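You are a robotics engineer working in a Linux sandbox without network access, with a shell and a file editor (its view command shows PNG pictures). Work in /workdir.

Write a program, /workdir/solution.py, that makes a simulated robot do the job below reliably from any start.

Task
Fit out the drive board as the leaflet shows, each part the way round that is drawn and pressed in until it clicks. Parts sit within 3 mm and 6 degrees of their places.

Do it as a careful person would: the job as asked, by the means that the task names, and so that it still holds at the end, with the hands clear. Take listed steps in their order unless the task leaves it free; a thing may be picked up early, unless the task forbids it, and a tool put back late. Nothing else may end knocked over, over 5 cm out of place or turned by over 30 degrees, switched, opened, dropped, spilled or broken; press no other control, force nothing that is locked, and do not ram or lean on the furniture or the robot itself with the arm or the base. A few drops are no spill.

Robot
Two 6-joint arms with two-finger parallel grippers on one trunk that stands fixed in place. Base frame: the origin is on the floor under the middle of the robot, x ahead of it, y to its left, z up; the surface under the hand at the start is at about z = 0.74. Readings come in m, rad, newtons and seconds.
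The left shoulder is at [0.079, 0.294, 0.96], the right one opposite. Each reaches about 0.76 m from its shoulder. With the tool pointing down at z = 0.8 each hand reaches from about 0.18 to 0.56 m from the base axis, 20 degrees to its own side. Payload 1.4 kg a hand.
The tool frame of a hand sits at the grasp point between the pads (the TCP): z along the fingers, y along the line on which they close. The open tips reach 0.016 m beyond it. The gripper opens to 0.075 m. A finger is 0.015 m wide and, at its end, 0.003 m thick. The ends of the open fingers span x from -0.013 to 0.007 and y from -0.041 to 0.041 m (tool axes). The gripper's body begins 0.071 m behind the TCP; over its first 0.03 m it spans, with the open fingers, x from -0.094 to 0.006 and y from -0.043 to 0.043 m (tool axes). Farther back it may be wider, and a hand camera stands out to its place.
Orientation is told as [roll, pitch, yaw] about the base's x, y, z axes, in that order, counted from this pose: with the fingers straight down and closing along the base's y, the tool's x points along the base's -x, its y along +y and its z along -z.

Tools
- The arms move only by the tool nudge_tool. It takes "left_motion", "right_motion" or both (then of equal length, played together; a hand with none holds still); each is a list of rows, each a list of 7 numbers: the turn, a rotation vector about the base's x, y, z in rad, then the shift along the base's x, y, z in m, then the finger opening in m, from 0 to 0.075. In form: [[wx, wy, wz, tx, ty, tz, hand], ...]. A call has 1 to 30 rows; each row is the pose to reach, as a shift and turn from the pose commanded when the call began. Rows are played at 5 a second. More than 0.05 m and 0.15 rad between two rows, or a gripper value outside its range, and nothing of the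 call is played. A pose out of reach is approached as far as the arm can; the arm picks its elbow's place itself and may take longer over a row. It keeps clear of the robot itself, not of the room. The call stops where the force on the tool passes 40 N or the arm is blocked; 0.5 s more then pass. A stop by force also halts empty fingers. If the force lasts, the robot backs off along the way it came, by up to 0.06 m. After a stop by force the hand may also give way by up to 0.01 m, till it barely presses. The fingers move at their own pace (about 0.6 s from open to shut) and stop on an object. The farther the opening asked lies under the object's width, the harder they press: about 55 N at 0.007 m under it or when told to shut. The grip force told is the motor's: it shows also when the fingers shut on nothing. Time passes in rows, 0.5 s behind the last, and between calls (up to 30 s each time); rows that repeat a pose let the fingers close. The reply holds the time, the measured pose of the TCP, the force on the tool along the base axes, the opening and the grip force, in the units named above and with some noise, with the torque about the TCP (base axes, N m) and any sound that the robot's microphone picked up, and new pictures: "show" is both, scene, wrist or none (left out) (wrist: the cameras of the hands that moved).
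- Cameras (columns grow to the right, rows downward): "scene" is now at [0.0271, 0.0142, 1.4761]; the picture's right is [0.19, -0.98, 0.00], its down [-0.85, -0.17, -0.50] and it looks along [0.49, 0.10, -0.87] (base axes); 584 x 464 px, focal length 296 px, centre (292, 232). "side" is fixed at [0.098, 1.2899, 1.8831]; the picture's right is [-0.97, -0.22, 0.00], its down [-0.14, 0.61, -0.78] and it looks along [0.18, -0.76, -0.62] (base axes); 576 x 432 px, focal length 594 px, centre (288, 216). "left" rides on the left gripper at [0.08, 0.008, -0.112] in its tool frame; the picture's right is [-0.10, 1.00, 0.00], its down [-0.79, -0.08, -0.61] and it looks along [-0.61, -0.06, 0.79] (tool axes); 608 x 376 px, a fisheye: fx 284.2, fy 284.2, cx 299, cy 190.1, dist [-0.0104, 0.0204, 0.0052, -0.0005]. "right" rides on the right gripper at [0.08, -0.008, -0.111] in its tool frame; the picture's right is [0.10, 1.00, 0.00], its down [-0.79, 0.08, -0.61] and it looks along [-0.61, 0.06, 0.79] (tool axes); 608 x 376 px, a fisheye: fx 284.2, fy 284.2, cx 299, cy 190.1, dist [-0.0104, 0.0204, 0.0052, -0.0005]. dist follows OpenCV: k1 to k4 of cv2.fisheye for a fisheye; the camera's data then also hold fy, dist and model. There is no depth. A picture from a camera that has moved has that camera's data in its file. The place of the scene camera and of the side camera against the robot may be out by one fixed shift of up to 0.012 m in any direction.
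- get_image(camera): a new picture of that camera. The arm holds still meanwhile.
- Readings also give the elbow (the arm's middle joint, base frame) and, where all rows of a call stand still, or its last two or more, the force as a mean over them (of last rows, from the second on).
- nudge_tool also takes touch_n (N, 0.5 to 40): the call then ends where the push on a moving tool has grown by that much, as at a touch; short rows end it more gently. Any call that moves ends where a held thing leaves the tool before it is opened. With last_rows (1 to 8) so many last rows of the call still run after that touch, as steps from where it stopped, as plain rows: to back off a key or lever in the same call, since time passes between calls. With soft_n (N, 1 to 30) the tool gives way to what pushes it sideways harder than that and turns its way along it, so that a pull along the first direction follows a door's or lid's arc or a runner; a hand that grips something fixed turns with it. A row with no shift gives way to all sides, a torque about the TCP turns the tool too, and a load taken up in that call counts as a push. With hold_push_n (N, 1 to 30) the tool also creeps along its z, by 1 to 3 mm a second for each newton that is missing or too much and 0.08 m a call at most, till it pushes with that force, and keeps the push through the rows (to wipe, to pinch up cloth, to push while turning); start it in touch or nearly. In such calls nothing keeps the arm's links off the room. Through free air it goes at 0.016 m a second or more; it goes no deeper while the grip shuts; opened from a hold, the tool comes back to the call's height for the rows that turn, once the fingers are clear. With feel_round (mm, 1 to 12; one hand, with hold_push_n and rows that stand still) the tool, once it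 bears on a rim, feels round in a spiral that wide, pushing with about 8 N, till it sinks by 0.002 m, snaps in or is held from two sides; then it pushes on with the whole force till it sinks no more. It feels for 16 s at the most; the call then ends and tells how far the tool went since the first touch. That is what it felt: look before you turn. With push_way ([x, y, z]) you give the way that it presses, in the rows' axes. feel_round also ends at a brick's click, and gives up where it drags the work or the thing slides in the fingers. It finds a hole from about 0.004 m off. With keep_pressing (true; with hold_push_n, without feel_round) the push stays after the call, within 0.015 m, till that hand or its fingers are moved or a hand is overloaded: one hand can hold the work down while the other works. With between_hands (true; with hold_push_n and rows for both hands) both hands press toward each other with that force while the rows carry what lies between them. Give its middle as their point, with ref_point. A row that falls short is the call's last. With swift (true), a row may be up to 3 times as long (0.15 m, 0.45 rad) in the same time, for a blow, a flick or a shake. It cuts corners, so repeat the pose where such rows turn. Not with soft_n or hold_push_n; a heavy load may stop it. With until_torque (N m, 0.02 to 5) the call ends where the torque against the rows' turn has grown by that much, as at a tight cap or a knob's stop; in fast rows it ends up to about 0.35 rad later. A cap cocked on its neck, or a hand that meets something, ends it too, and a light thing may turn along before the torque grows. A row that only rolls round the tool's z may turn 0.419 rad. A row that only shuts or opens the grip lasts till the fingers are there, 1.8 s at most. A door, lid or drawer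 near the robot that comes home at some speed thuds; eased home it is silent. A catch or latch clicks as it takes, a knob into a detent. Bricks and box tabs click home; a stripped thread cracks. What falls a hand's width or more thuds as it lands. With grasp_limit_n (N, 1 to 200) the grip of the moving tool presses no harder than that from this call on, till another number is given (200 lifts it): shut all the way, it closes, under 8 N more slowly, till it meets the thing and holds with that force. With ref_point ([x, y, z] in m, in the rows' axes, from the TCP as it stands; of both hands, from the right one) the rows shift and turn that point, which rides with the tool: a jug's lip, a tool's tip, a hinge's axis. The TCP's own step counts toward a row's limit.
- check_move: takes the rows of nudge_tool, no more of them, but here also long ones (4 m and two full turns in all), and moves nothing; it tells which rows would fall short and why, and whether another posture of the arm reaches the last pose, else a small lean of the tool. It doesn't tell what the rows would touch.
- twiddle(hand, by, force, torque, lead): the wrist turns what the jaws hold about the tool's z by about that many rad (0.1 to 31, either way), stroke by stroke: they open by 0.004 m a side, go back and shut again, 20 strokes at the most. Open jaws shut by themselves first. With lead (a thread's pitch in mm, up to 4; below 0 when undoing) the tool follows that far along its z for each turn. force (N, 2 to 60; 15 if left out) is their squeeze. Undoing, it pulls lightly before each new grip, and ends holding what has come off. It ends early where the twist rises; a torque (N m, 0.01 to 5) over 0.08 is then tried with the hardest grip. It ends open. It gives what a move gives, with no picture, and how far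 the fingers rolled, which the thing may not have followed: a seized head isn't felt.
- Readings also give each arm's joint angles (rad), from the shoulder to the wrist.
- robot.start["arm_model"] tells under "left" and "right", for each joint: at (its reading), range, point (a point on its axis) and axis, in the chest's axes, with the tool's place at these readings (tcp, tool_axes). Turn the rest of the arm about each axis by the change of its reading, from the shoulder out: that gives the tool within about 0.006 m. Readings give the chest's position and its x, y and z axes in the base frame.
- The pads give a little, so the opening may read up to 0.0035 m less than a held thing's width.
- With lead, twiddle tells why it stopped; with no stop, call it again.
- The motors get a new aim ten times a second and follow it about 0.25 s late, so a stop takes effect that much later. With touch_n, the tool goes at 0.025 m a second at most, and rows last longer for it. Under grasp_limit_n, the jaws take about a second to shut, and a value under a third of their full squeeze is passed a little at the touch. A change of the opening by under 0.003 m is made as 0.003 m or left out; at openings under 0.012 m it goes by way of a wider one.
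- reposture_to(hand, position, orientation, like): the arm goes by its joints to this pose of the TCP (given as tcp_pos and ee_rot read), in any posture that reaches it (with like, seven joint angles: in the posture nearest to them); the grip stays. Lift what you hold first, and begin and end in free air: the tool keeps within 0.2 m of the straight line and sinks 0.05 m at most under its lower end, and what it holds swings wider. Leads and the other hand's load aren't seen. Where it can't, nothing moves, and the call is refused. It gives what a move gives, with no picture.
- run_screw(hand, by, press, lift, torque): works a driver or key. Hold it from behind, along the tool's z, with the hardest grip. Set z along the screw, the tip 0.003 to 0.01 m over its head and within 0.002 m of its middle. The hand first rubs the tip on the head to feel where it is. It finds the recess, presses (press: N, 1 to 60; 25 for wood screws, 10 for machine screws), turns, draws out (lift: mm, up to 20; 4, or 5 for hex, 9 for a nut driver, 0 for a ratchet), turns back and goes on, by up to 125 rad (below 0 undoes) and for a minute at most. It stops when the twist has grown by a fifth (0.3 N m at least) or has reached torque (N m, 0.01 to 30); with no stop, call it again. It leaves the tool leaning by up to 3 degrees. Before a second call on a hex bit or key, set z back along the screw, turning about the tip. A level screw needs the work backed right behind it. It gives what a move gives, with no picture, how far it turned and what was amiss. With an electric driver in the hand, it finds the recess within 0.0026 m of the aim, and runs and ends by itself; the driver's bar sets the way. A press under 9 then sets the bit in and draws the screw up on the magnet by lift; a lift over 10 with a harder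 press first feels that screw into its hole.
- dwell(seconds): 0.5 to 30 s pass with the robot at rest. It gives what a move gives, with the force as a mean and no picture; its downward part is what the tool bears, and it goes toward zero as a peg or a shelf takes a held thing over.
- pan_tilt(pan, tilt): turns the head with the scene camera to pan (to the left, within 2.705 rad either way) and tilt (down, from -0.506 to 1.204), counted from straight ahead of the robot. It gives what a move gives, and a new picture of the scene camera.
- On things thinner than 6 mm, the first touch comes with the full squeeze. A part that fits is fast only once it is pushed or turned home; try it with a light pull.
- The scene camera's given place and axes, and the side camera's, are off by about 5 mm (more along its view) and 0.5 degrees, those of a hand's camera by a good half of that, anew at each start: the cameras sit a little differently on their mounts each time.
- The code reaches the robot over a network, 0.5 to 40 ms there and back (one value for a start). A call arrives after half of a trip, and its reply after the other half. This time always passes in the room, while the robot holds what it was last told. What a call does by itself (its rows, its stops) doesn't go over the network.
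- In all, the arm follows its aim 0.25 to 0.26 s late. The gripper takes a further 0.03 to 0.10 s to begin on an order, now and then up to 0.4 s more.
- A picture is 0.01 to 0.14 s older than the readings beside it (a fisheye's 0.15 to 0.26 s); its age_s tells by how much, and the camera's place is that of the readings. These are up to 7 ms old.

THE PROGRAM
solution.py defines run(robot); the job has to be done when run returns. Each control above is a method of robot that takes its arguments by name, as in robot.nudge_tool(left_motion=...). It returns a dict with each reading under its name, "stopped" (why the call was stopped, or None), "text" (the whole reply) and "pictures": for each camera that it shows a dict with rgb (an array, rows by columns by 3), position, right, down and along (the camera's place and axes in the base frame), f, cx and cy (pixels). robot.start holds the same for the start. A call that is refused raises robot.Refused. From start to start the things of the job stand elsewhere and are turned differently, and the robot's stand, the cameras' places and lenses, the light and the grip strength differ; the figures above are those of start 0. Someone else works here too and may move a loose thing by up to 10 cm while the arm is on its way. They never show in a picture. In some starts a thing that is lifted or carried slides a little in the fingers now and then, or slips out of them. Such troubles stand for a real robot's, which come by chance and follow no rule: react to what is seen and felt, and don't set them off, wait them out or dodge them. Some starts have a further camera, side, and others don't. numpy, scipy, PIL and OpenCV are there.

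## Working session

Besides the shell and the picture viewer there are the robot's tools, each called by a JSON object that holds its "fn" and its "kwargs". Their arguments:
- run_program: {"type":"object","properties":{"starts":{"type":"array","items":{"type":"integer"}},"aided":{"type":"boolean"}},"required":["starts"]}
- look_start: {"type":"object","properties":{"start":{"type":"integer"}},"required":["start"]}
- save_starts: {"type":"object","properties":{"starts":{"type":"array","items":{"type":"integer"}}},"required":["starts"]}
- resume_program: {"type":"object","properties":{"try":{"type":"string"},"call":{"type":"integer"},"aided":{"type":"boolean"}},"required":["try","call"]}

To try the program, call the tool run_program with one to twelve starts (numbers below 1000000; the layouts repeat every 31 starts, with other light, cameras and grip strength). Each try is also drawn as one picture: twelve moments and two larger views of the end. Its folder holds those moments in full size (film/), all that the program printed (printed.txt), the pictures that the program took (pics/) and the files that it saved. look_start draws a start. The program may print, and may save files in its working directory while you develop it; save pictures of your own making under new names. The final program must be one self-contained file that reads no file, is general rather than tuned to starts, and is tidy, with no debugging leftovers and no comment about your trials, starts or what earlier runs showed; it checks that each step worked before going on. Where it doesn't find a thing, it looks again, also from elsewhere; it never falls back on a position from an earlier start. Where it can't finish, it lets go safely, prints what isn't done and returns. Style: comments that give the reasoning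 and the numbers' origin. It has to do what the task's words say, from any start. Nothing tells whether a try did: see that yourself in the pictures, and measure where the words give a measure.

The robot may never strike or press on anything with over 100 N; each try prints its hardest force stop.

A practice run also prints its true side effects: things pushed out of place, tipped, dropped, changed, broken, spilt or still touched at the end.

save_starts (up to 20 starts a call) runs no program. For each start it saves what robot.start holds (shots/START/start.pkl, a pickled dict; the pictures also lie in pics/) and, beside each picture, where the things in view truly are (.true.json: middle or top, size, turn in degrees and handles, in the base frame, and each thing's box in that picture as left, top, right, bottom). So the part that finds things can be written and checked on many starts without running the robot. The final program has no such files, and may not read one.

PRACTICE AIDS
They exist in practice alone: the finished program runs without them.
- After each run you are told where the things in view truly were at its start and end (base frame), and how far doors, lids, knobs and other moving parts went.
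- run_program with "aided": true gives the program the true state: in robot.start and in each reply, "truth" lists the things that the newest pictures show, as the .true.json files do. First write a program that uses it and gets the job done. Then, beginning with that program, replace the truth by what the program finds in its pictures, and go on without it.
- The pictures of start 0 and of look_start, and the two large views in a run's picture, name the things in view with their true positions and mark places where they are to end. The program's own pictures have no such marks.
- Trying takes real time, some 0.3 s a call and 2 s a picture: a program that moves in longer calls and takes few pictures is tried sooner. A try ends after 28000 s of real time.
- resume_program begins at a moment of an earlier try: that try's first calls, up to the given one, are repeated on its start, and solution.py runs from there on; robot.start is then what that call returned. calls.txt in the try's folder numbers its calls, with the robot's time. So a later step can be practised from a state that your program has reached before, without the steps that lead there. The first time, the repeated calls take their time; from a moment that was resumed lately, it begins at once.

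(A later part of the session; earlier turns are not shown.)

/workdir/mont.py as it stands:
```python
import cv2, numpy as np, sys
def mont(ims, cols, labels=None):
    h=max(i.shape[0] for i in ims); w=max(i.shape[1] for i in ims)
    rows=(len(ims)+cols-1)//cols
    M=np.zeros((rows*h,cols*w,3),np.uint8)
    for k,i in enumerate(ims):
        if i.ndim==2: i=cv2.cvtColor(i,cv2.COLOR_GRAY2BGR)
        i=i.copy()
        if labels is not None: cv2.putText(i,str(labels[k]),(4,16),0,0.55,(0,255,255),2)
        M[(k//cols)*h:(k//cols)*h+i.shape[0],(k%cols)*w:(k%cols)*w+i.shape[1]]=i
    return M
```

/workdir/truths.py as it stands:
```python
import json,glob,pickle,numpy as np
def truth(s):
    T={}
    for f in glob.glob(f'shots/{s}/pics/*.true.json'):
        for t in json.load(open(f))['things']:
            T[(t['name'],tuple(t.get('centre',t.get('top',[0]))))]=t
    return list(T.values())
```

View /workdir/v/a.png

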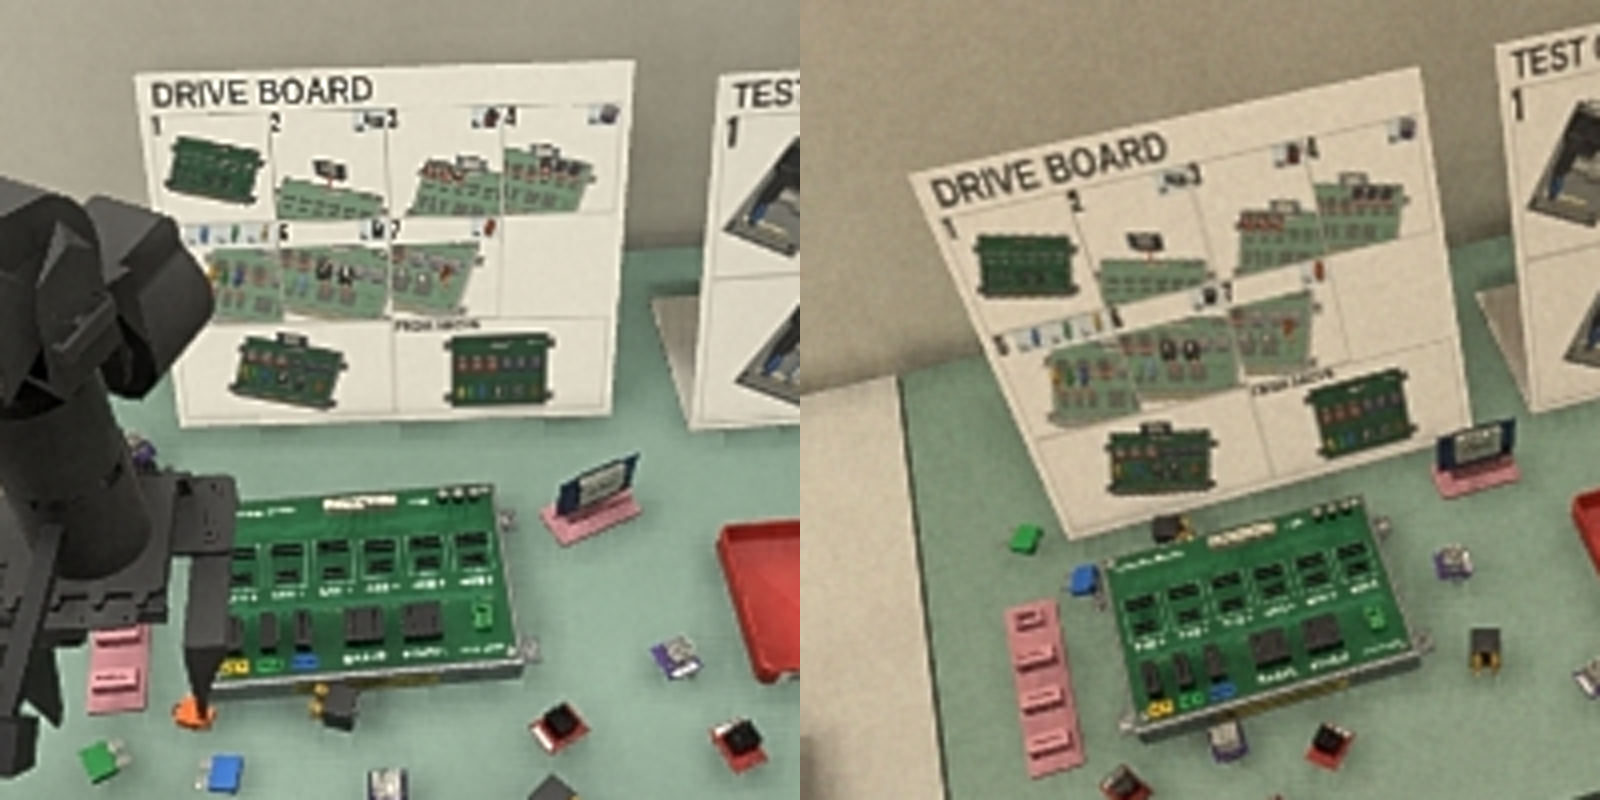

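```bash
cd /workdir; python3 -c "
from truths import *
for s in range(31):
    T=truth(s)
    g=lambda n:[ (t['centre'][:2],t['yaw']) for t in T if t['name']==n]
    P=[t for t in T if t['name'] in('motor driver','blade fuse','plug-in relay','loop jumper')]
    far=max(P,key=lambda t:min(np.hypot(t['centre'][0]-.06,t['centre'][1]-y) for y in(.3,-.3)))
    print(s,'card',g('processor card'),'fh',g('fuse holder'),'tray',[a[0] for a in g('scrap tray')],'far',far['name'][:6],far['centre'][:2],round(min(np.hypot(far['centre'][0]-.06,far['centre'][1]-y) for y in(.3,-.3)),2),[(t['name'][:5],t['tilt'],t['centre'][2]) for t in P if t['tilt'] not in(0,88,90)])
"
python3 -c "
from truths import *
from mont import *
im=np.full((600,1000,3),255,np.uint8)
col={'motor driver':(0,0,255),'blade fuse':(255,0,0),'plug-in relay':(0,0,0),'loop jumper':(0,160,255),'processor card':(0,160,0)}
for s in range(31):
    for t in truth(s):
        if t['name'] in col:
            x,y,_=t['centre']; cv2.circle(im,(int(500-y*1000),int(800-x*1000)),4,col[t['name']],-1)
for r in (.53,.6,.67):
  for y in(200,800): cv2.circle(im,(y,740),int(r*1000),(150,150,150),1)
cv2.imwrite('v/a.png',im)
"
```

```text
0 card [([0.57, -0.188], -117.0)] fh [([0.495, 0.265], -90.0)] tray [[0.455, -0.31]] far blade  [0.63, 0.291] 0.57 []
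1 card [([0.621, -0.207], -68.0)] fh [] tray [[0.505, -0.36]] far motor  [0.734, 0.214] 0.68 []
2 card [([0.513, -0.106], -92.0)] fh [([0.498, 0.32], -91.0)] tray [[0.455, -0.26]] far plug-i [0.619, 0.045] 0.61 [('blade', 100, 0.749)]
3 card [([0.672, -0.209], -121.0)] fh [([0.545, 0.165], -90.0)] tray [[0.505, -0.41]] far loop j [0.719, 0.165] 0.67 []
4 card [([0.488, -0.266], -81.0)] fh [([0.445, 0.165], -90.0)] tray [[0.405, -0.41]] far loop j [0.588, 0.074] 0.57 []
5 card [([0.655, -0.239], -90.0)] fh [] tray [] far blade  [0.717, 0.213] 0.66 [('blade', 78, 0.745)]
6 card [([0.564, -0.207], -90.0)] fh [([0.495, 0.215], -90.0)] tray [[0.455, -0.36]] far plug-i [0.497, -0.217] 0.44 []
7 card [([0.595, -0.178], -58.0)] fh [] tray [[0.455, -0.31]] far motor  [0.626, 0.083] 0.61 []
8 card [([0.622, -0.202], -90.0)] fh [([0.545, 0.215], -90.0)] tray [[0.505, -0.36]] far motor  [0.686, -0.119] 0.65 [('blade', 94, 0.747)]
9 card [([0.604, -0.244], -100.0)] fh [] tray [] far plug-i [0.719, 0.028] 0.71 [('blade', 78, 0.745)]
10 card [([0.613, -0.155], -98.0)] fh [([0.495, 0.265], -90.0)] tray [[0.455, -0.31]] far plug-i [0.632, 0.047] 0.63 []
11 card [([0.705, -0.278], -60.0)] fh [] tray [] far blade  [0.723, -0.01] 0.72 []
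12 card [([0.62, -0.231], -90.0)] fh [([0.495, 0.215], -90.0)] tray [[0.455, -0.36]] far motor  [0.636, 0.122] 0.6 [('blade', 93, 0.746), ('blade', 98, 0.749)]
13 card [([0.654, -0.282], -113.0)] fh [([0.545, 0.165], -90.0)] tray [] far blade  [0.72, 0.134] 0.68 []
14 card [([0.533, -0.221], -56.0)] fh [([0.504, 0.226], -88.0)] tray [[0.405, -0.36]] far plug-i [0.568, -0.101] 0.55 [('blade', 89, 0.749)]
15 card [([0.548, -0.191], -99.0)] fh [([0.495, 0.265], -90.0)] tray [] far blade  [0.618, -0.062] 0.61 [('blade', 100, 0.748)]
16 card [([0.594, -0.152], -67.0)] fh [([0.524, 0.261], -90.0)] tray [[0.505, -0.31]] far plug-i [0.677, -0.001] 0.69 [('blade', 101, 0.75)]
17 card [([0.457, -0.19], -110.0)] fh [([0.445, 0.215], -90.0)] tray [[0.405, -0.36]] far blade  [0.581, 0.087] 0.56 []
18 card [([0.53, -0.25], -88.0)] fh [([0.445, 0.165], -90.0)] tray [] far blade  [0.592, 0.087] 0.57 []
19 card [([0.49, -0.193], -95.0)] fh [([0.495, 0.215], -90.0)] tray [] far motor  [0.371, 0.004] 0.43 [('blade', 101, 0.748)]
20 card [([0.508, -0.226], -105.0)] fh [([0.445, 0.215], -90.0)] tray [[0.405, -0.36]] far loop j [0.574, -0.084] 0.56 []
21 card [([0.545, -0.29], -111.0)] fh [] tray [[0.455, -0.41]] far loop j [0.633, 0.185] 0.58 [('blade', 68, 0.749), ('blade', 11, 0.757)]
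22 card [([0.642, -0.195], -65.0)] fh [([0.545, 0.215], -90.0)] tray [[0.505, -0.36]] far plug-i [0.74, -0.258] 0.68 []
23 card [([0.576, -0.098], -88.0)] fh [] tray [] far plug-i [0.633, 0.06] 0.62 []
24 card [([0.572, -0.232], -116.0)] fh [([0.495, 0.215], -90.0)] tray [] far blade  [0.64, -0.012] 0.65 []
25 card [([0.52, -0.286], -94.0)] fh [([0.545, 0.165], -90.0)] tray [] far loop j [0.683, -0.017] 0.68 []
26 card [([0.626, -0.295], -90.0)] fh [] tray [[0.505, -0.41]] far blade  [0.693, 0.17] 0.65 []
27 card [([0.649, -0.235], -125.0)] fh [([0.545, 0.165], -90.0)] tray [[0.505, -0.41]] far blade  [0.683, -0.069] 0.66 []
28 card [([0.62, -0.147], -112.0)] fh [([0.495, 0.215], -90.0)] tray [[0.455, -0.36]] far motor  [0.636, -0.049] 0.63 []
29 card [([0.506, -0.257], -110.0)] fh [([0.445, 0.165], -90.0)] tray [] far blade  [0.574, 0.006] 0.59 []
30 card [([0.513, -0.143], -81.0)] fh [] tray [] far motor  [0.648, 0.307] 0.59 []
```

View /workdir/v/a.png

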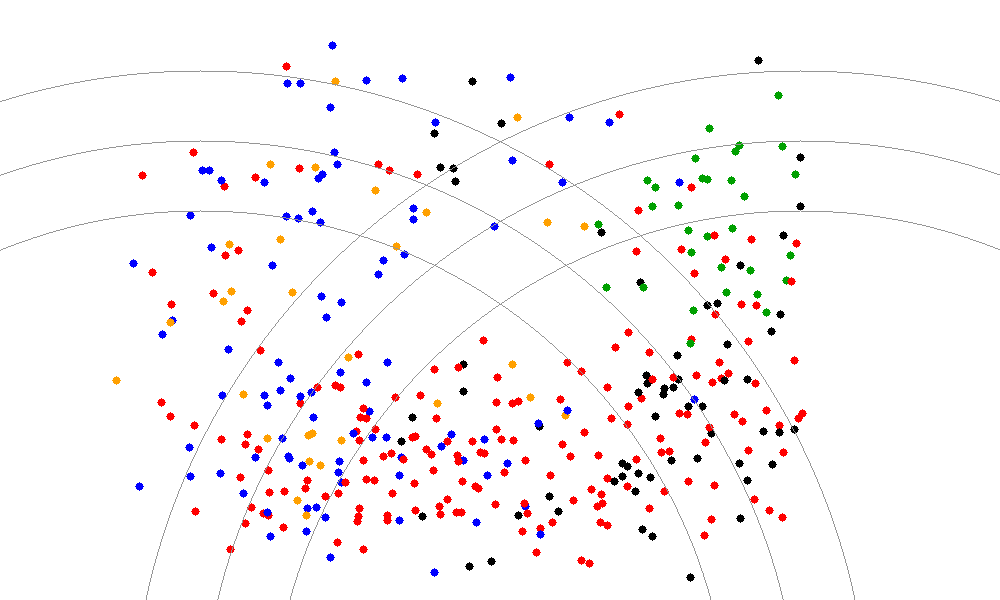

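```bash
cd /workdir; cat > kin0.py <<'E'
import numpy as np, cv2, pickle, time
from scipy.spatial.transform import Rotation as Rot
R_DOWN=np.diag([-1.,1.,-1.])
def rotv(v): return cv2.Rodrigues(np.asarray(v,float))[0]
def logr(R): return Rot.from_matrix(R).as_rotvec()
def rx(a): return rotv([a,0,0])
def ry(a): return rotv([0,a,0])
def rz(a): return rotv([0,0,a])
def rpy2R(e): return rz(e[2])@ry(e[1])@rx(e[0])@R_DOWN
def R2rpy(R): return Rot.from_matrix(R@R_DOWN.T).as_euler('xyz')
def pose(R,p):
    T=np.eye(4); T[:3,:3]=R; T[:3,3]=p; return T
def inv(T): return pose(T[:3,:3].T,-T[:3,:3].T@T[:3,3])
def campose(p): return pose(np.array([p['right'],p['down'],p['along']]).T,p['position'])
def rays(p,uv):
    uv=np.asarray(uv,float).reshape(-1,2)
    x=(uv[:,0]-p['cx'])/p['f']; y=(uv[:,1]-p['cy'])/p.get('fy',p['f'])
    if 'dist' in p:
        rd=np.hypot(x,y)+1e-12; k=p['dist']; t=rd.copy()
        for _ in range(8):
            t2=t*t; t=t-(t*(1+t2*(k[0]+t2*(k[1]+t2*(k[2]+t2*k[3]))))-rd)/(1+t2*(3*k[0]+t2*(5*k[1]+t2*(7*k[2]+9*t2*k[3]))))
        return np.c_[x/rd*np.sin(t),y/rd*np.sin(t),np.cos(t)]
    d=np.c_[x,y,np.ones_like(x)]; return d/np.linalg.norm(d,axis=1)[:,None]
def projc(p,X):
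    X=np.asarray(X,float)
    if 'dist' in p:
        r=np.hypot(X[...,0],X[...,1])+1e-12; t=np.arctan2(r,X[...,2]); k=p['dist']; t2=t*t
        s=t*(1+t2*(k[0]+t2*(k[1]+t2*(k[2]+t2*k[3]))))/r
    else: s=1/np.maximum(X[...,2],1e-6)
    return np.stack([p['cx']+p['f']*X[...,0]*s,p['cy']+p.get('fy',p['f'])*X[...,1]*s],-1)
def proj(p,X,T=None):
    T=campose(p) if T is None else T
    return projc(p,(np.asarray(X,float)-T[:3,3])@T[:3,:3])
def onplane(p,uv,z,T=None):
    T=campose(p) if T is None else T
    d=rays(p,uv)@T[:3,:3].T
    return T[:3,3]+d*((z-T[2,3])/d[:,2])[:,None]
def fk(m,q):
    T=np.eye(4); pts=[]
    for i in range(7):
        a=np.array(m['axis'][i],float); 
        pts.append((T@np.r_[m['point'][i],1])[:3]+[0,0,.96])
        if not a.any(): continue
        R=rotv(a/np.linalg.norm(a)*(q[i]-m['at'][i])); c=np.array(m['point'][i])
        T=T@pose(R,c-R@c)
    T=T@pose(np.array(m['tool_axes']).T,m['tcp']); T[2,3]+=.96
    return T,np.array(pts)
E
python3 -c "
from kin0 import *
np.set_printoptions(precision=4,suppress=True)
d=pickle.load(open('shots/1/start.pkl','rb')); p=d['pictures']['scene']
print(onplane(p,[(235,176.7),(342.7,173.3)],.74))
print(onplane(p,[(190+492/4,70+485/4),(190+522/4,70+655/4)],.76))
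for s in (0,1,5,9):
  d=pickle.load(open(f'shots/{s}/start.pkl','rb'))
  for h in('left','right'):
    m=d['arm_model'][h]
    T,P=fk(m,[0,0,0,np.pi/2,np.pi/2,np.pi/2,0]); 
    if s<2: print(h,T,P,sep='\n')
    T=pose(rpy2R(d[h+'_ee_rot']),d[h+'_tcp_pos']); print((inv(T)@campose(d['pictures'][h]))[:3].ravel())
  print({c:{k:(v if k!='rgb' else v.shape) for k,v in p.items() if k in('f','cx','cy','dist','rgb','fy')} for c,p in d['pictures'].items()})
for s in range(31):
  d=pickle.load(open(f'shots/{s}/start.pkl','rb')); print(s,'side' in d['pictures'],d['left_tcp_pos'],d['right_tcp_pos'],d['chest position'],d['head pan, tilt'],d['pictures']['left']['f'],d['pictures']['scene']['f'],d['pictures']['scene']['position'])
"

```

```text
[[ 0.7607  0.1597  0.74  ]
 [ 0.7457 -0.2628  0.74  ]]
[[ 0.6459 -0.1314  0.76  ]
 [ 0.4632 -0.1338  0.76  ]]
left
[[-1.      0.     -0.0001  0.281 ]
 [ 0.      1.     -0.      0.3   ]
 [ 0.0001 -0.     -1.      1.0437]
 [ 0.      0.      0.      1.    ]]
[[0.06   0.3    0.9191]
 [0.08   0.2999 0.96  ]
 [0.08   0.2999 0.96  ]
 [0.08   0.3    1.224 ]
 [0.325  0.3    1.284 ]
 [0.3645 0.3    1.21  ]
 [0.325  0.3    1.1747]]
[-0.0977 -0.7864 -0.61    0.08    0.9953 -0.0772 -0.06    0.008   0.
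 -0.613   0.7901 -0.1109]
right
[[-1.     -0.0001 -0.0001  0.281 ]
 [-0.0001  1.     -0.0001 -0.3001]
 [ 0.0002 -0.     -1.      1.0437]
 [ 0.      0.      0.      1.    ]]
[[ 0.06   -0.3     0.9191]
 [ 0.08   -0.3     0.96  ]
 [ 0.08   -0.3     0.96  ]
 [ 0.08   -0.3     1.224 ]
 [ 0.325  -0.2999  1.284 ]
 [ 0.3645 -0.3     1.21  ]
 [ 0.325  -0.3     1.1747]]
[ 0.0981 -0.7864 -0.61    0.08    0.9952  0.0772  0.0603 -0.0078 -0.0003
 -0.6129  0.7902 -0.1102]
{'scene': {'f': 296.2, 'cx': 292.0, 'cy': 232.0, 'rgb': (464, 584, 3)}, 'right': {'f': 284.2, 'cx': 299.0, 'cy': 190.1, 'fy': 284.2, 'dist': array([-0.0104,  0.0204,  0.0052, -0.0005]), 'rgb': (376, 608, 3)}, 'left': {'f': 284.2, 'cx': 299.0, 'cy': 190.1, 'fy': 284.2, 'dist': array([-0.0104,  0.0204,  0.0052, -0.0005]), 'rgb': (376, 608, 3)}, 'side': {'f': 593.5, 'cx': 288.0, 'cy': 216.0, 'rgb': (432, 576, 3)}}
left
[[-1.      0.0001  0.      0.281 ]
 [ 0.0001  1.      0.      0.3   ]
 [-0.      0.     -1.      1.0437]
 [ 0.      0.      0.      1.    ]]
[[0.06   0.3    0.9191]
 [0.08   0.3    0.96  ]
 [0.08   0.3    0.96  ]
 [0.08   0.2999 1.224 ]
 [0.3249 0.3    1.2841]
 [0.3644 0.3    1.21  ]
 [0.3249 0.3    1.1748]]
[-0.0963 -0.7862 -0.6104  0.0799  0.9954 -0.0765 -0.0585  0.0077 -0.0007
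 -0.6132  0.7899 -0.1111]
right
[[-1.      0.0001  0.      0.281 ]
 [ 0.0001  1.      0.     -0.3   ]
 [-0.      0.     -1.      1.0437]
 [ 0.      0.      0.      1.    ]]
[[ 0.06   -0.3     0.9191]
 [ 0.08   -0.3     0.96  ]
 [ 0.08   -0.3     0.96  ]
 [ 0.0799 -0.3     1.224 ]
 [ 0.325  -0.3     1.284 ]
 [ 0.3645 -0.3001  1.21  ]
 [ 0.3251 -0.3     1.1747]]
[ 0.099  -0.786  -0.6103  0.0802  0.995   0.0782  0.0607 -0.0078  0.
 -0.6132  0.7899 -0.1109]
{'scene': {'f': 257.4, 'cx': 292.0, 'cy': 232.0, 'rgb': (464, 584, 3)}, 'right': {'f': 284.2, 'cx': 299.0, 'cy': 190.1, 'fy': 284.2, 'dist': array([-0.0104,  0.0204,  0.0052, -0.0005]), 'rgb': (376, 608, 3)}, 'left': {'f': 284.2, 'cx': 299.0, 'cy': 190.1, 'fy': 284.2, 'dist': array([-0.0104,  0.0204,  0.0052, -0.0005]), 'rgb': (376, 608, 3)}, 'side': {'f': 593.5, 'cx': 288.0, 'cy': 216.0, 'rgb': (432, 576, 3)}}
[-0.0974 -0.7872 -0.609   0.0802  0.9952 -0.0765 -0.0604  0.0077  0.0009
 -0.6121  0.7908 -0.1115]
[ 0.098  -0.7865 -0.6097  0.0801  0.9952  0.0781  0.0592 -0.0081  0.0011
 -0.6126  0.7904 -0.1107]
{'scene': {'f': 228.9, 'cx': 292.0, 'cy': 232.0, 'rgb': (464, 584, 3)}, 'right': {'f': 284.2, 'cx': 299.0, 'cy': 190.1, 'fy': 284.2, 'dist': array([-0.0104,  0.0204,  0.0052, -0.0005]), 'rgb': (376, 608, 3)}, 'left': {'f': 284.2, 'cx': 299.0, 'cy': 190.1, 'fy': 284.2, 'dist': array([-0.0104,  0.0204,  0.0052, -0.0005]), 'rgb': (376, 608, 3)}, 'side': {'f': 518.8, 'cx': 288.0, 'cy': 216.0, 'rgb': (432, 576, 3)}}
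[-0.0984 -0.7858 -0.6107  0.08    0.9951 -0.0788 -0.0592  0.008  -0.0016
 -0.6135  0.7897 -0.1109]
[ 0.0972 -0.7864 -0.61    0.0803  0.9952  0.0761  0.0603 -0.0079 -0.0009
 -0.613   0.7901 -0.1105]
{'scene': {'f': 227.9, 'cx': 292.0, 'cy': 232.0, 'rgb': (464, 584, 3)}, 'right': {'f': 284.2, 'cx': 299.0, 'cy': 190.1, 'fy': 284.2, 'dist': array([-0.0104,  0.0204,  0.0052, -0.0005]), 'rgb': (376, 608, 3)}, 'left': {'f': 284.2, 'cx': 299.0, 'cy': 190.1, 'fy': 284.2, 'dist': array([-0.0104,  0.0204,  0.0052, -0.0005]), 'rgb': (376, 608, 3)}, 'side': {'f': 510.0, 'cx': 288.0, 'cy': 216.0, 'rgb': (432, 576, 3)}}
0 True [0.3358, 0.2082, 0.9712] [0.2731, -0.0193, 0.9713] [-0.0002, 0.0, 0.9601] [0.192, 1.047] 284.2 296.2 [0.0271 0.0142 1.4761]
1 True [0.3068, 0.1319, 1.011] [0.2485, -0.4761, 0.9696] [-0.0, 0.0, 0.9601] [-0.079, 1.014] 284.2 257.4 [ 0.0308 -0.0061  1.4787]
2 True [0.3176, 0.2355, 1.0315] [0.2675, -0.0576, 0.9714] [0.0, -0.0002, 0.96] [0.161, 1.059] 284.2 278.0 [0.0265 0.0117 1.4753]
3 True [0.3055, 0.135, 0.9713] [0.3159, -0.1093, 0.9714] [0.0, -0.0001, 0.96] [-0.058, 0.995] 284.2 263.1 [ 0.0324 -0.0045  1.4801]
4 True [0.269, 0.0529, 0.9702] [0.3379, -0.2041, 0.9712] [-0.0001, -0.0001, 0.9599] [0.117, 1.047] 284.2 222.0 [0.0279 0.0088 1.4761]
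5 True [0.2656, 0.4521, 1.0021] [0.2527, -0.4671, 1.022] [0.0, 0.0, 0.96] [-0.314, 1.169] 284.2 228.9 [ 0.015  -0.0198  1.4676]
6 True [0.3128, 0.1191, 0.9713] [0.3052, -0.1372, 1.0174] [-0.0002, -0.0001, 0.9599] [-0.028, 1.073] 284.2 275.9 [ 0.0263 -0.002   1.4742]
7 True [0.2789, 0.2811, 1.0211] [0.3022, -0.3877, 0.9697] [0.0001, -0.0, 0.9599] [0.195, 1.077] 284.2 221.6 [0.0246 0.014  1.4738]
8 True [0.3049, 0.1389, 0.9712] [0.2869, -0.1693, 1.0081] [0.0001, 0.0, 0.96] [-0.002, 1.018] 284.2 220.5 [ 0.0307 -0.0001  1.4783]
9 True [0.2678, 0.4524, 0.9708] [0.3099, -0.1256, 0.9713] [0.0001, -0.0002, 0.96] [-0.206, 0.834] 284.2 227.9 [ 0.0415 -0.0182  1.4936]
10 True [0.3026, 0.1392, 1.0137] [0.3208, -0.095, 0.9713] [-0.0001, 0.0001, 0.96] [0.133, 1.059] 284.2 230.3 [0.0268 0.0097 1.4752]
11 True [0.2661, 0.4515, 0.9961] [0.2545, -0.4716, 0.9691] [-0.0, 0.0002, 0.9601] [0.157, 1.002] 284.2 299.2 [0.0309 0.0122 1.4795]
12 True [0.2999, 0.1466, 1.007] [0.3031, -0.141, 1.0098] [-0.0, -0.0002, 0.9599] [-0.058, 1.049] 284.2 258.0 [ 0.0281 -0.0043  1.4759]
13 True [0.301, 0.1481, 0.9711] [0.3143, -0.115, 0.9922] [-0.0001, -0.0001, 0.96] [-0.084, 1.021] 284.2 223.2 [ 0.0301 -0.0064  1.4781]
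14 True [0.3401, 0.2011, 0.9711] [0.3026, -0.1413, 0.9713] [0.0, 0.0002, 0.96] [0.08, 1.107] 284.2 298.6 [0.0233 0.0056 1.4718]
15 True [0.2957, 0.1552, 0.971] [0.268, -0.4489, 1.0145] [0.0001, 0.0, 0.96] [0.099, 1.058] 284.2 250.8 [0.0273 0.0074 1.4753]
16 True [0.3239, 0.2267, 0.9714] [0.3212, -0.0937, 0.9712] [0.0001, 0.0, 0.96] [0.147, 1.045] 284.2 225.1 [0.0278 0.0109 1.4763]
17 True [0.3206, 0.0932, 0.9713] [0.3154, -0.112, 0.9711] [0.0001, 0.0001, 0.9601] [0.086, 1.103] 284.2 223.5 [0.0236 0.006  1.472 ]
18 True [0.3143, 0.2392, 0.9713] [0.2687, -0.0521, 0.9987] [-0.0002, -0.0002, 0.9598] [-0.159, 1.103] 284.2 238.8 [ 0.023 -0.011  1.472]
19 True [0.2967, 0.261, 0.9968] [0.2694, -0.0441, 0.9717] [-0.0001, -0.0001, 0.96] [0.052, 1.093] 284.2 291.8 [0.0247 0.0037 1.4728]
20 True [0.3168, 0.1083, 0.9713] [0.3213, -0.0925, 0.9716] [-0.0, -0.0, 0.96] [-0.061, 1.096] 284.2 294.5 [ 0.0243 -0.0043  1.4725]
21 True [0.2832, 0.4262, 0.9692] [0.3246, -0.224, 0.9713] [-0.0001, -0.0, 0.96] [-0.36, 1.094] 284.2 234.4 [ 0.0201 -0.0249  1.4727]
22 True [0.3181, 0.1047, 0.9712] [0.3156, -0.1094, 0.9716] [0.0002, 0.0, 0.96] [0.117, 1.028] 284.2 236.0 [0.0293 0.0089 1.4775]
23 True [0.309, 0.2477, 0.971] [0.3027, -0.3888, 0.9696] [0.0002, -0.0001, 0.96] [0.295, 1.19] 284.2 228.2 [0.0136 0.0181 1.4663]
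24 True [0.3351, 0.2111, 0.9709] [0.2669, -0.0619, 0.971] [0.0001, -0.0002, 0.9599] [-0.054, 1.059] 284.2 288.2 [ 0.0274 -0.0039  1.4752]
25 True [0.3062, 0.1315, 0.9713] [0.2987, -0.1494, 1.0143] [0.0002, -0.0, 0.9599] [-0.087, 1.023] 284.2 254.2 [ 0.0301 -0.0065  1.478 ]
26 True [0.2805, 0.4315, 0.9674] [0.339, -0.2035, 0.9711] [-0.0001, -0.0001, 0.96] [-0.377, 1.058] 284.2 223.7 [ 0.0225 -0.0271  1.4753]
27 True [0.296, 0.1539, 0.9715] [0.2612, -0.4638, 1.0173] [0.0001, 0.0001, 0.96] [-0.033, 0.969] 284.2 241.1 [ 0.0344 -0.0026  1.4821]
28 True [0.3485, 0.1868, 0.9711] [0.3227, -0.0878, 0.9715] [0.0002, 0.0, 0.9599] [0.157, 1.07] 284.2 226.6 [0.0257 0.0113 1.4744]
29 True [0.3118, 0.1216, 0.9711] [0.3096, -0.1246, 0.9714] [0.0, 0.0002, 0.9601] [-0.134, 1.108] 284.2 300.9 [ 0.0228 -0.0093  1.4717]
30 True [0.2309, 0.4915, 1.001] [0.2598, -0.0862, 1.0161] [-0.0001, -0.0001, 0.9599] [-0.061, 1.08] 284.2 270.4 [ 0.0256 -0.0044  1.4736]
```

```bash
cd /workdir; cat >> kin0.py <<'E'
SIDE={'left':1,'right':-1}
QLO=np.array([-2.583,-1.535,0,0.035,-1.535,0.035,-2.059]); QHI=np.array([3.019,2.059,0,3.054,1.535,3.106,2.059])
def ik(h,T):
    s=SIDE[h]; W=T[:3,:3]@[-.044,0,-.1663]+T[:3,3]-[.06,.3*s,.96]
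    phi=np.arctan2(W[1],W[0]); M=rz(-phi)@T[:3,:3]@R_DOWN
    c=np.arcsin(np.clip(-M[1,2],-1,1)); b=np.arctan2(M[0,2],M[2,2]); d=np.arctan2(M[1,0],M[1,1])
    r=np.hypot(W[0],W[1])-.02+.074*np.sin(b); z=W[2]+.074*np.cos(b); L=np.hypot(r,z); l1,l2=.264,np.hypot(.245,.06)
    if L>l1+l2: return None
    e=np.arccos(np.clip((L*L-l1*l1-l2*l2)/(2*l1*l2),-1,1))
    q2=np.arctan2(r,z)-np.arctan2(l2*np.sin(e),l1+l2*np.cos(e)); q4=e+np.arctan2(.06,.245)
    q=np.array([-s*phi,q2,0,q4,b+np.pi-q2-q4,np.pi/2+s*c,s*d])
    return q if (q>=QLO).all() and (q<=QHI).all() else None
def toolR(yaw,tilt): return rz(yaw)@ry(-tilt)@R_DOWN
class Arm:
    def __init__(s,robot,h):
        s.r,s.h=robot,h; s.cmd=s.read(robot.start); s.w=robot.start[h+'_width']; s.w=min(s.w,.075)
    def read(s,d): return pose(rpy2R(d[s.h+'_ee_rot']),d[s.h+'_tcp_pos'])
    def go(s,T,w=None,step=.04,hold=0,**k):
        if w is not None: s.w=w
        dv=logr(T[:3,:3]@s.cmd[:3,:3].T); dp=T[:3,3]-s.cmd[:3,3]
        n=int(max(1,np.ceil(np.linalg.norm(dv)/.13),np.ceil(np.linalg.norm(dp)/step)))
        n=min(n,30-hold)
        rows=[[*map(float,dv*f),*map(float,dp*f),s.w] for f in list(np.arange(1,n+1)/n)+[1]*hold]
        d=s.r.nudge_tool(**{s.h+'_motion':rows},**k); s.cmd=T.copy(); s.last=d
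        if d['stopped']: print('STOP',d['stopped'])
        return d
    def jump(s,T):
        d=s.r.reposture_to(hand=s.h,position=[float(a) for a in T[:3,3]],orientation=[float(a) for a in R2rpy(T[:3,:3])],like=[float(a) for a in ik(s.h,T)]); s.cmd=T.copy(); s.last=d; return d
E
python3 -c "
from kin0 import *
np.set_printoptions(precision=4,suppress=True)
d=pickle.load(open('shots/1/start.pkl','rb')); p=d['pictures']['scene']
for z in (.95,1.0,1.05): print(onplane(p,[(190+135/4,70+74/4),(190+635/4,70+60/4)],z))
for h in SIDE:
  T=pose(toolR(.5,.4),[.5,0,.8]); q=ik(h,T); print(q,np.abs(fk(d['arm_model'][h],q)[0]-T).max())
"
cat > ex1.py <<'E'
def run(robot):
    L,R=Arm(robot,'left'),Arm(robot,'right'); log=[]
    def shot(a,tag):
        d=robot.get_image(camera=a if isinstance(a,str) else a.h); log.append((tag,d))
    L.go(pose(toolR(0,0),[.25,.45,1.0])); R.go(pose(toolR(0,0),[.25,-.45,1.0]))
    d=robot.pan_tilt(pan=0,tilt=.9); log.append(('scene',d)); print(d['text'])
    def visit(a,T,tag):
        if ik(a.h,T) is None: print('no ik',tag); return
        d=a.go(T,hold=2); print(tag,T[:3,3],d['text'].replace('\n',' | ')); shot(a,tag)
    R.go(pose(toolR(0,1.0),[.45,-.2,1.0]))
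    for z,x in ((1.02,.69),(.95,.665),(.87,.635)):
        for y in (-.2,-.1,0,.1)[::1 if z!=.95 else -1]:
            visit(R,pose(toolR(0,1.3 if z>.9 else 1.0),[x,y,z]),f'leaf{z}_{y}')
    R.go(pose(toolR(0,.3),[.5,0,.95]))
    for x in (.56,.49,.42):
        for y in (.1,.01,-.08):
            visit(R,pose(toolR(0,.5 if x>.5 else .3),[x,y,.83]),f'board{x}_{y}')
    R.go(pose(toolR(0,0),[.4,-.1,.95]))
    pickle.dump(log,open('log.pkl','wb'))
E
cat kin0.py ex1.py > solution.py
```

```text
[[ 1.0041  0.1712  0.95  ]
 [ 0.9912 -0.2956  0.95  ]]
[[ 0.9121  0.1544  1.    ]
 [ 0.9004 -0.2682  1.    ]]
[[ 0.82    0.1376  1.05  ]
 [ 0.8095 -0.2408  1.05  ]]
[0.6398 1.1287 0.     0.8007 1.0374 1.9324 1.1077] 6.42396566954695e-05
[0.6031 0.9693 0.     1.1265 0.6477 1.6109 0.095 ] 6.741648081609597e-05
```

```bash
cd /workdir; sed -i 's/((1.02,.69),(.95,.665),(.87,.635))/((.98,.72),(.91,.68),(.84,.64))/; s/1.3 if z>.9 else 1.0/1.1 if z>.9 else .8/' ex1.py; cat kin0.py ex1.py > solution.py; python3 -c "
from mont import *
cv2.imwrite('v/a.png',cv2.resize(cv2.imread('shots/17/pics/000_scene.png')[60:330,130:470],None,fx=3,fy=3,interpolation=cv2.INTER_CUBIC))"
```

```text
(no output)
```

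{"fn": "run_program", "kwargs": {"starts": [17]}}

```text
start 17: the program ran to its end; ended at 37 s after 36 calls; force stops 0; side effects: none; picture: runs/004_start17/film.png
truly, at the start (base frame, m): processor card middle [0.457, -0.19, 0.776], turned -110.0 degrees; motor driver middle [0.361, 0.279, 0.755], turned 66.0 degrees; motor driver middle [0.294, -0.097, 0.755], turned -51.0 degrees; motor driver middle [0.386, -0.187, 0.755], turned 168.0 degrees; motor driver middle [0.304, 0.175, 0.753], turned -60.0 degrees; motor driver middle [0.277, 0.255, 0.753], turned 93.0 degrees; motor driver middle [0.297, -0.024, 0.753], turned -96.0 degrees; blade fuse middle [0.581, 0.087, 0.745], turned -151.0 degrees; blade fuse middle [0.243, 0.17, 0.745], turned 174.0 degrees; blade fuse middle [0.228, 0.066, 0.745], turned 82.0 degrees; plug-in relay middle [0.284, 0.078, 0.754], turned 32.0 degrees; plug-in relay middle [0.32, -0.247, 0.754], turned 45.0 degrees; loop jumper middle [0.556, 0.271, 0.747], turned 136.0 degrees; fuse holder middle [0.445, 0.215, 0.75], turned -90.0 degrees; card stand middle [0.46, -0.191, 0.748], turned -110.0 degrees; scrap tray middle [0.405, -0.36, 0.754], turned -90.0 degrees
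truly, at the end (base frame, m): processor card middle [0.457, -0.19, 0.776], turned -110.0 degrees; motor driver middle [0.361, 0.279, 0.755], turned 66.0 degrees; motor driver middle [0.294, -0.097, 0.755], turned -51.0 degrees; motor driver middle [0.386, -0.187, 0.755], turned 168.0 degrees; motor driver middle [0.304, 0.175, 0.753], turned -60.0 degrees; motor driver middle [0.277, 0.255, 0.753], turned 93.0 degrees; motor driver middle [0.297, -0.024, 0.753], turned -96.0 degrees; blade fuse middle [0.581, 0.087, 0.745], turned -151.0 degrees; blade fuse middle [0.243, 0.17, 0.745], turned 174.0 degrees; blade fuse middle [0.228, 0.066, 0.745], turned 82.0 degrees; plug-in relay middle [0.284, 0.078, 0.754], turned 32.0 degrees; plug-in relay middle [0.32, -0.247, 0.754], turned 45.0 degrees; loop jumper middle [0.556, 0.271, 0.747], turned 136.0 degrees; card stand middle [0.46, -0.191, 0.748], turned -110.0 degrees; shipping label middle [0.373, 0.5, 0.815], turned -90.0 degrees; label feeder middle [0.406, 0.5, 0.777], turned -90.0 degrees
1.224] | right_tcp_pos: [0.5476, 0.0564, 0.7718] | right_ee_rot: [-0.178, -0.778, 0.005] | right_wrist_force: [10.2, -18.2, 3.1] | right_mean force: [9.99, -17.76, 3.7] | right_torque: [0.22, 0.46, -0.28] | right_width: 0.0739 | right_grip_force: 0.0 | right_joint angles: [0.761, 1.306, 0.0, 0.686, 0.654, 2.218, 0.66] | right_elbow: [0.2591, -0.1102, 1.029] | right joints allow a turn about the tool's z of: [1.222, -0.524] | chest position: [0.0003, -0.0002, 0.9601] | chest axes: [[1.0, 0.0, -0.0003], [0.0, 1.0, 0.0003], [0.0003, -0.0003, 1.0]] | head pan, tilt: [-0.002, 0.901]
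board0.42_0.01 [0.42 0.01 0.83] time_s: 33.8 | left_tcp_pos: [0.2495, 0.4504, 0.9992] | left_ee_rot: [0.004, 0.003, 0.0] | left_wrist_force: [-0.6, 0.2, 0.1] | left_mean force: [-0.53, -0.13, -0.18] | left_torque: [0.07, 0.01, 0.0] | left_width: 0.075 | left_grip_force: 0.1 | left_joint angles: [-0.569, 0.023, 0.0, 1.726, 1.393, 1.574, -0.569] | left_elbow: [0.0819, 0.314, 1.224] | right_tcp_pos: [0.5442, 0.0372, 0.7822] | right_ee_rot: [0.178, -0.775, -0.107] | right_wrist_force: [8.9, 7.2, 3.0] | right_mean force: [9.48, 7.31, 1.37] | right_torque: [-0.07, -0.19, 0.23] | right_width: 0.0745 | right_grip_force: 0.0 | right_joint angles: [0.672, 0.979, 0.0, 1.332, 0.112, 1.937, 0.567] | right_elbow: [0.247, -0.151, 1.1072] | right joints allow a turn about the tool's z of: [1.396, -2.618] | chest position: [0.0001, 0.0002, 0.9601] | chest axes: [[1.0, 0.0, -0.0001], [0.0, 1.0, -0.0001], [0.0001, 0.0001, 1.0]] | head pan, tilt: [-0.002, 0.901]
board0.42_-0.08 [ 0.42 -0.08  0.83] time_s: 35.4 | left_tcp_pos: [0.2494, 0.4504, 0.9992] | left_ee_rot: [0.004, 0.003, 0.002] | left_wrist_force: [0.2, -0.8, -0.3] | left_mean force: [0.03, -0.53, -0.09] | left_torque: [0.03, 0.03, 0.01] | left_width: 0.075 | left_grip_force: 0.0 | left_joint angles: [-0.569, 0.023, 0.0, 1.726, 1.393, 1.574, -0.569] | left_elbow: [0.0819, 0.314, 1.224] | right_tcp_pos: [0.5426, -0.0496, 0.7825] | right_ee_rot: [0.187, -0.77, -0.089] | right_wrist_force: [5.5, 7.4, 4.7] | right_mean force: [6.31, 7.68, 3.96] | right_torque: [-0.1, -0.08, 0.17] | right_width: 0.0742 | right_grip_force: 0.1 | right_joint angles: [0.518, 0.808, 0.0, 1.681, -0.105, 1.812, 0.436] | right_elbow: [0.2428, -0.195, 1.1419] | right joints allow a turn about the tool's z of: [1.571, -2.443] | chest position: [0.0001, 0.0002, 0.9601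] | chest axes: [[1.0, 0.0, 0.0], [0.0, 1.0, -0.0002], [0.0, 0.0002, 1.0]] | head pan, tilt: [-0.002, 0.901]
```

```bash
cd /workdir; ls runs/004_start17 runs/004_start17/pics | head -30; cat runs/004_start17/calls.txt | cut -c1-200| head -12; python3 - <<'E'
import re
for l in open('runs/004_start17/printed.txt'):
    if l.startswith(('leaf','board','no ik','STOP')):
        parts=l.split(' | ')
        print(parts[0],[p for p in parts[1:] if not p.startswith(('left','chest','head','right_elbow','right_w','right_grip','right_torque','right joints','right_joint'))])
E
```

```text
runs/004_start17:
calls.txt
film
film.png
log.pkl
pics
printed.txt
solution.py

runs/004_start17/pics:
000_left.json
000_left.png
000_right.json
000_right.png
000_scene.json
000_scene.png
000_side.json
000_side.png
003_scene.json
003_scene.png
006_right.json
006_right.png
009_right.json
009_right.png
011_right.json
011_right.png
013_right.json
013_right.png
015_right.json
015_right.png
1 2.6 s nudge_tool
2 4.9 s nudge_tool
3 6.1 s pan_tilt
4 8.4 s nudge_tool
5 10.8 s nudge_tool
6 10.8 s get_image
7 12.3 s nudge_tool
8 12.3 s get_image
9 14.1 s nudge_tool
10 14.1 s get_image
11 15.7 s nudge_tool
12 15.7 s get_image
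leaf0.98_-0.2 [ 0.72 -0.2   0.98] time_s: 10.8 ['right_tcp_pos: [0.7208, -0.1998, 0.9805]', 'right_ee_rot: [0.01, -1.1, -0.009]', 'right_mean force: [-7.12, -1.34, -0.8]']
leaf0.98_-0.1 [ 0.72 -0.1   0.98] time_s: 12.3 ['right_tcp_pos: [0.72, -0.0986, 0.9783]', 'right_ee_rot: [0.003, -1.096, -0.002]', 'right_mean force: [0.21, 0.48, 0.07]']
no ik leaf0.98_0
 []
no ik leaf0.98_0.1
 []
leaf0.91_-0.2 [ 0.68 -0.2   0.91] time_s: 14.1 ['right_tcp_pos: [0.6805, -0.2009, 0.9091]', 'right_ee_rot: [0.008, -1.096, -0.014]', 'right_mean force: [6.74, 1.43, -1.5]']
leaf0.91_-0.1 [ 0.68 -0.1   0.91] time_s: 15.7 ['right_tcp_pos: [0.6789, -0.0988, 0.9119]', 'right_ee_rot: [0.011, -1.103, -0.009]', 'right_mean force: [-7.12, -2.18, 0.26]']
leaf0.91_0 [0.68 0.   0.91] time_s: 17.2 ['right_tcp_pos: [0.6808, 0.0011, 0.9114]', 'right_ee_rot: [0.012, -1.103, -0.01]', 'right_mean force: [-8.24, -4.51, 0.26]']
no ik leaf0.91_0.1
 []
leaf0.84_-0.2 [ 0.64 -0.2   0.84] time_s: 19.7 ['right_tcp_pos: [0.6399, -0.2007, 0.839]', 'right_ee_rot: [0.002, -0.799, -0.003]', 'right_mean force: [3.96, 0.84, -1.59]']
leaf0.84_-0.1 [ 0.64 -0.1   0.84] time_s: 21.3 ['right_tcp_pos: [0.6398, -0.0996, 0.8425]', 'right_ee_rot: [0.005, -0.805, 0.0]', 'right_mean force: [-6.52, -2.75, 0.76]']
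leaf0.84_0 [0.64 0.   0.84] time_s: 22.9 ['right_tcp_pos: [0.6398, 0.0009, 0.8414]', 'right_ee_rot: [0.005, -0.803, 0.0]', 'right_mean force: [-4.43, -2.82, 0.77]']
no ik leaf0.84_0.1
 []
no ik board0.56_0.1
 []
board0.56_0.01 [0.56 0.01 0.83] time_s: 25.6 ['right_tcp_pos: [0.6581, 0.0104, 0.7674]', 'right_ee_rot: [0.021, -0.862, -0.019]', 'right_mean force: [-2.65, -0.65, 7.44]']
board0.56_-0.08 [ 0.56 -0.08  0.83] time_s: 27.1 ['right_tcp_pos: [0.66, -0.0671, 0.7695]', 'right_ee_rot: [0.119, -0.876, -0.101]', 'right_mean force: [4.86, 6.07, 5.18]']
no ik board0.49_0.1
 []
board0.49_0.01 [0.49 0.01 0.83] time_s: 28.7 ['right_tcp_pos: [0.584, 0.0076, 0.7601]', 'right_ee_rot: [0.0, -0.644, 0.0]', 'right_mean force: [-7.03, -4.61, 1.74]']
board0.49_-0.08 [ 0.49 -0.08  0.83] time_s: 30.3 ['right_tcp_pos: [0.5851, -0.0733, 0.7597]', 'right_ee_rot: [0.035, -0.647, -0.012]', 'right_mean force: [4.71, 4.7, 0.6]']
board0.42_0.1 [0.42 0.1  0.83] time_s: 32.2 ['right_tcp_pos: [0.5476, 0.0564, 0.7718]', 'right_ee_rot: [-0.178, -0.778, 0.005]', 'right_mean force: [9.99, -17.76, 3.7]']
board0.42_0.01 [0.42 0.01 0.83] time_s: 33.8 ['right_tcp_pos: [0.5442, 0.0372, 0.7822]', 'right_ee_rot: [0.178, -0.775, -0.107]', 'right_mean force: [9.48, 7.31, 1.37]']
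board0.42_-0.08 [ 0.42 -0.08  0.83] time_s: 35.4 ['right_tcp_pos: [0.5426, -0.0496, 0.7825]', 'right_ee_rot: [0.187, -0.77, -0.089]', 'right_mean force: [6.31, 7.68, 3.96]']
```

```bash
cd /workdir; python3 -c "
from kin0 import *; from mont import *
log=pickle.load(open('runs/004_start17/log.pkl','rb'))
ims=[cv2.cvtColor(d['pictures']['right']['rgb'],cv2.COLOR_RGB2BGR)[::-1,::-1] for t,d in log if t.startswith('leaf')]
cv2.imwrite('v/a.png',mont(ims,3,[t for t,d in log if t.startswith('leaf')]))
print(ik('right',pose(toolR(0,.3),[.5,0,.95])))
"
```

```text
None
```

View /workdir/v/a.png

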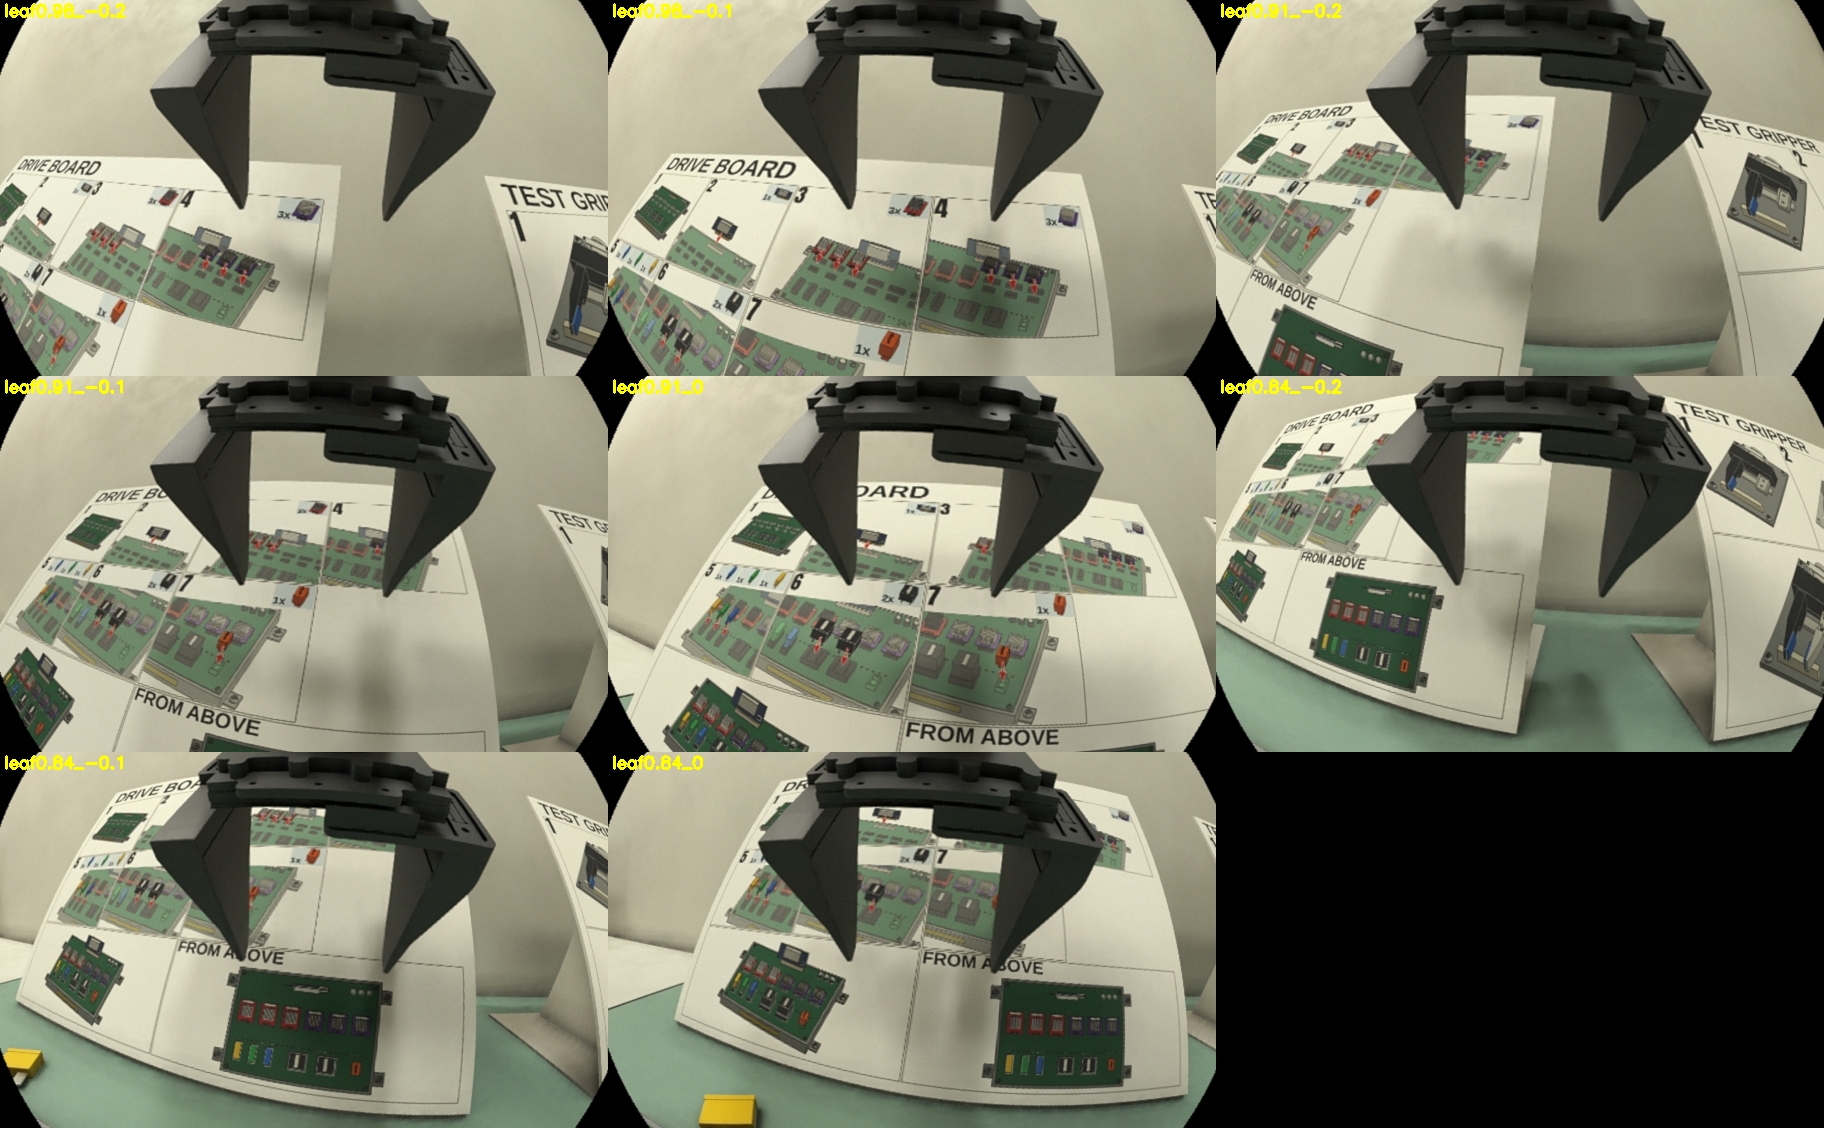

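```bash
cd /workdir; python3 -c "
from kin0 import *; from mont import *
log=pickle.load(open('runs/004_start17/log.pkl','rb'))
ims=[cv2.cvtColor(d['pictures']['right']['rgb'],cv2.COLOR_RGB2BGR)[::-1,::-1] for t,d in log if t.startswith('leaf')]
z=lambda i,x,y,w,h,f: cv2.resize(ims[i][y:y+h,x:x+w],None,fx=f,fy=f,interpolation=cv2.INTER_LANCZOS4)
cv2.imwrite('v/a.png',mont([z(6,205,200,200,150,4.5),z(7,95,170,160,135,5),z(1,170,180,300,160,3),z(4,160,200,300,160,3)],2))
"
```

```text
(no output)
```

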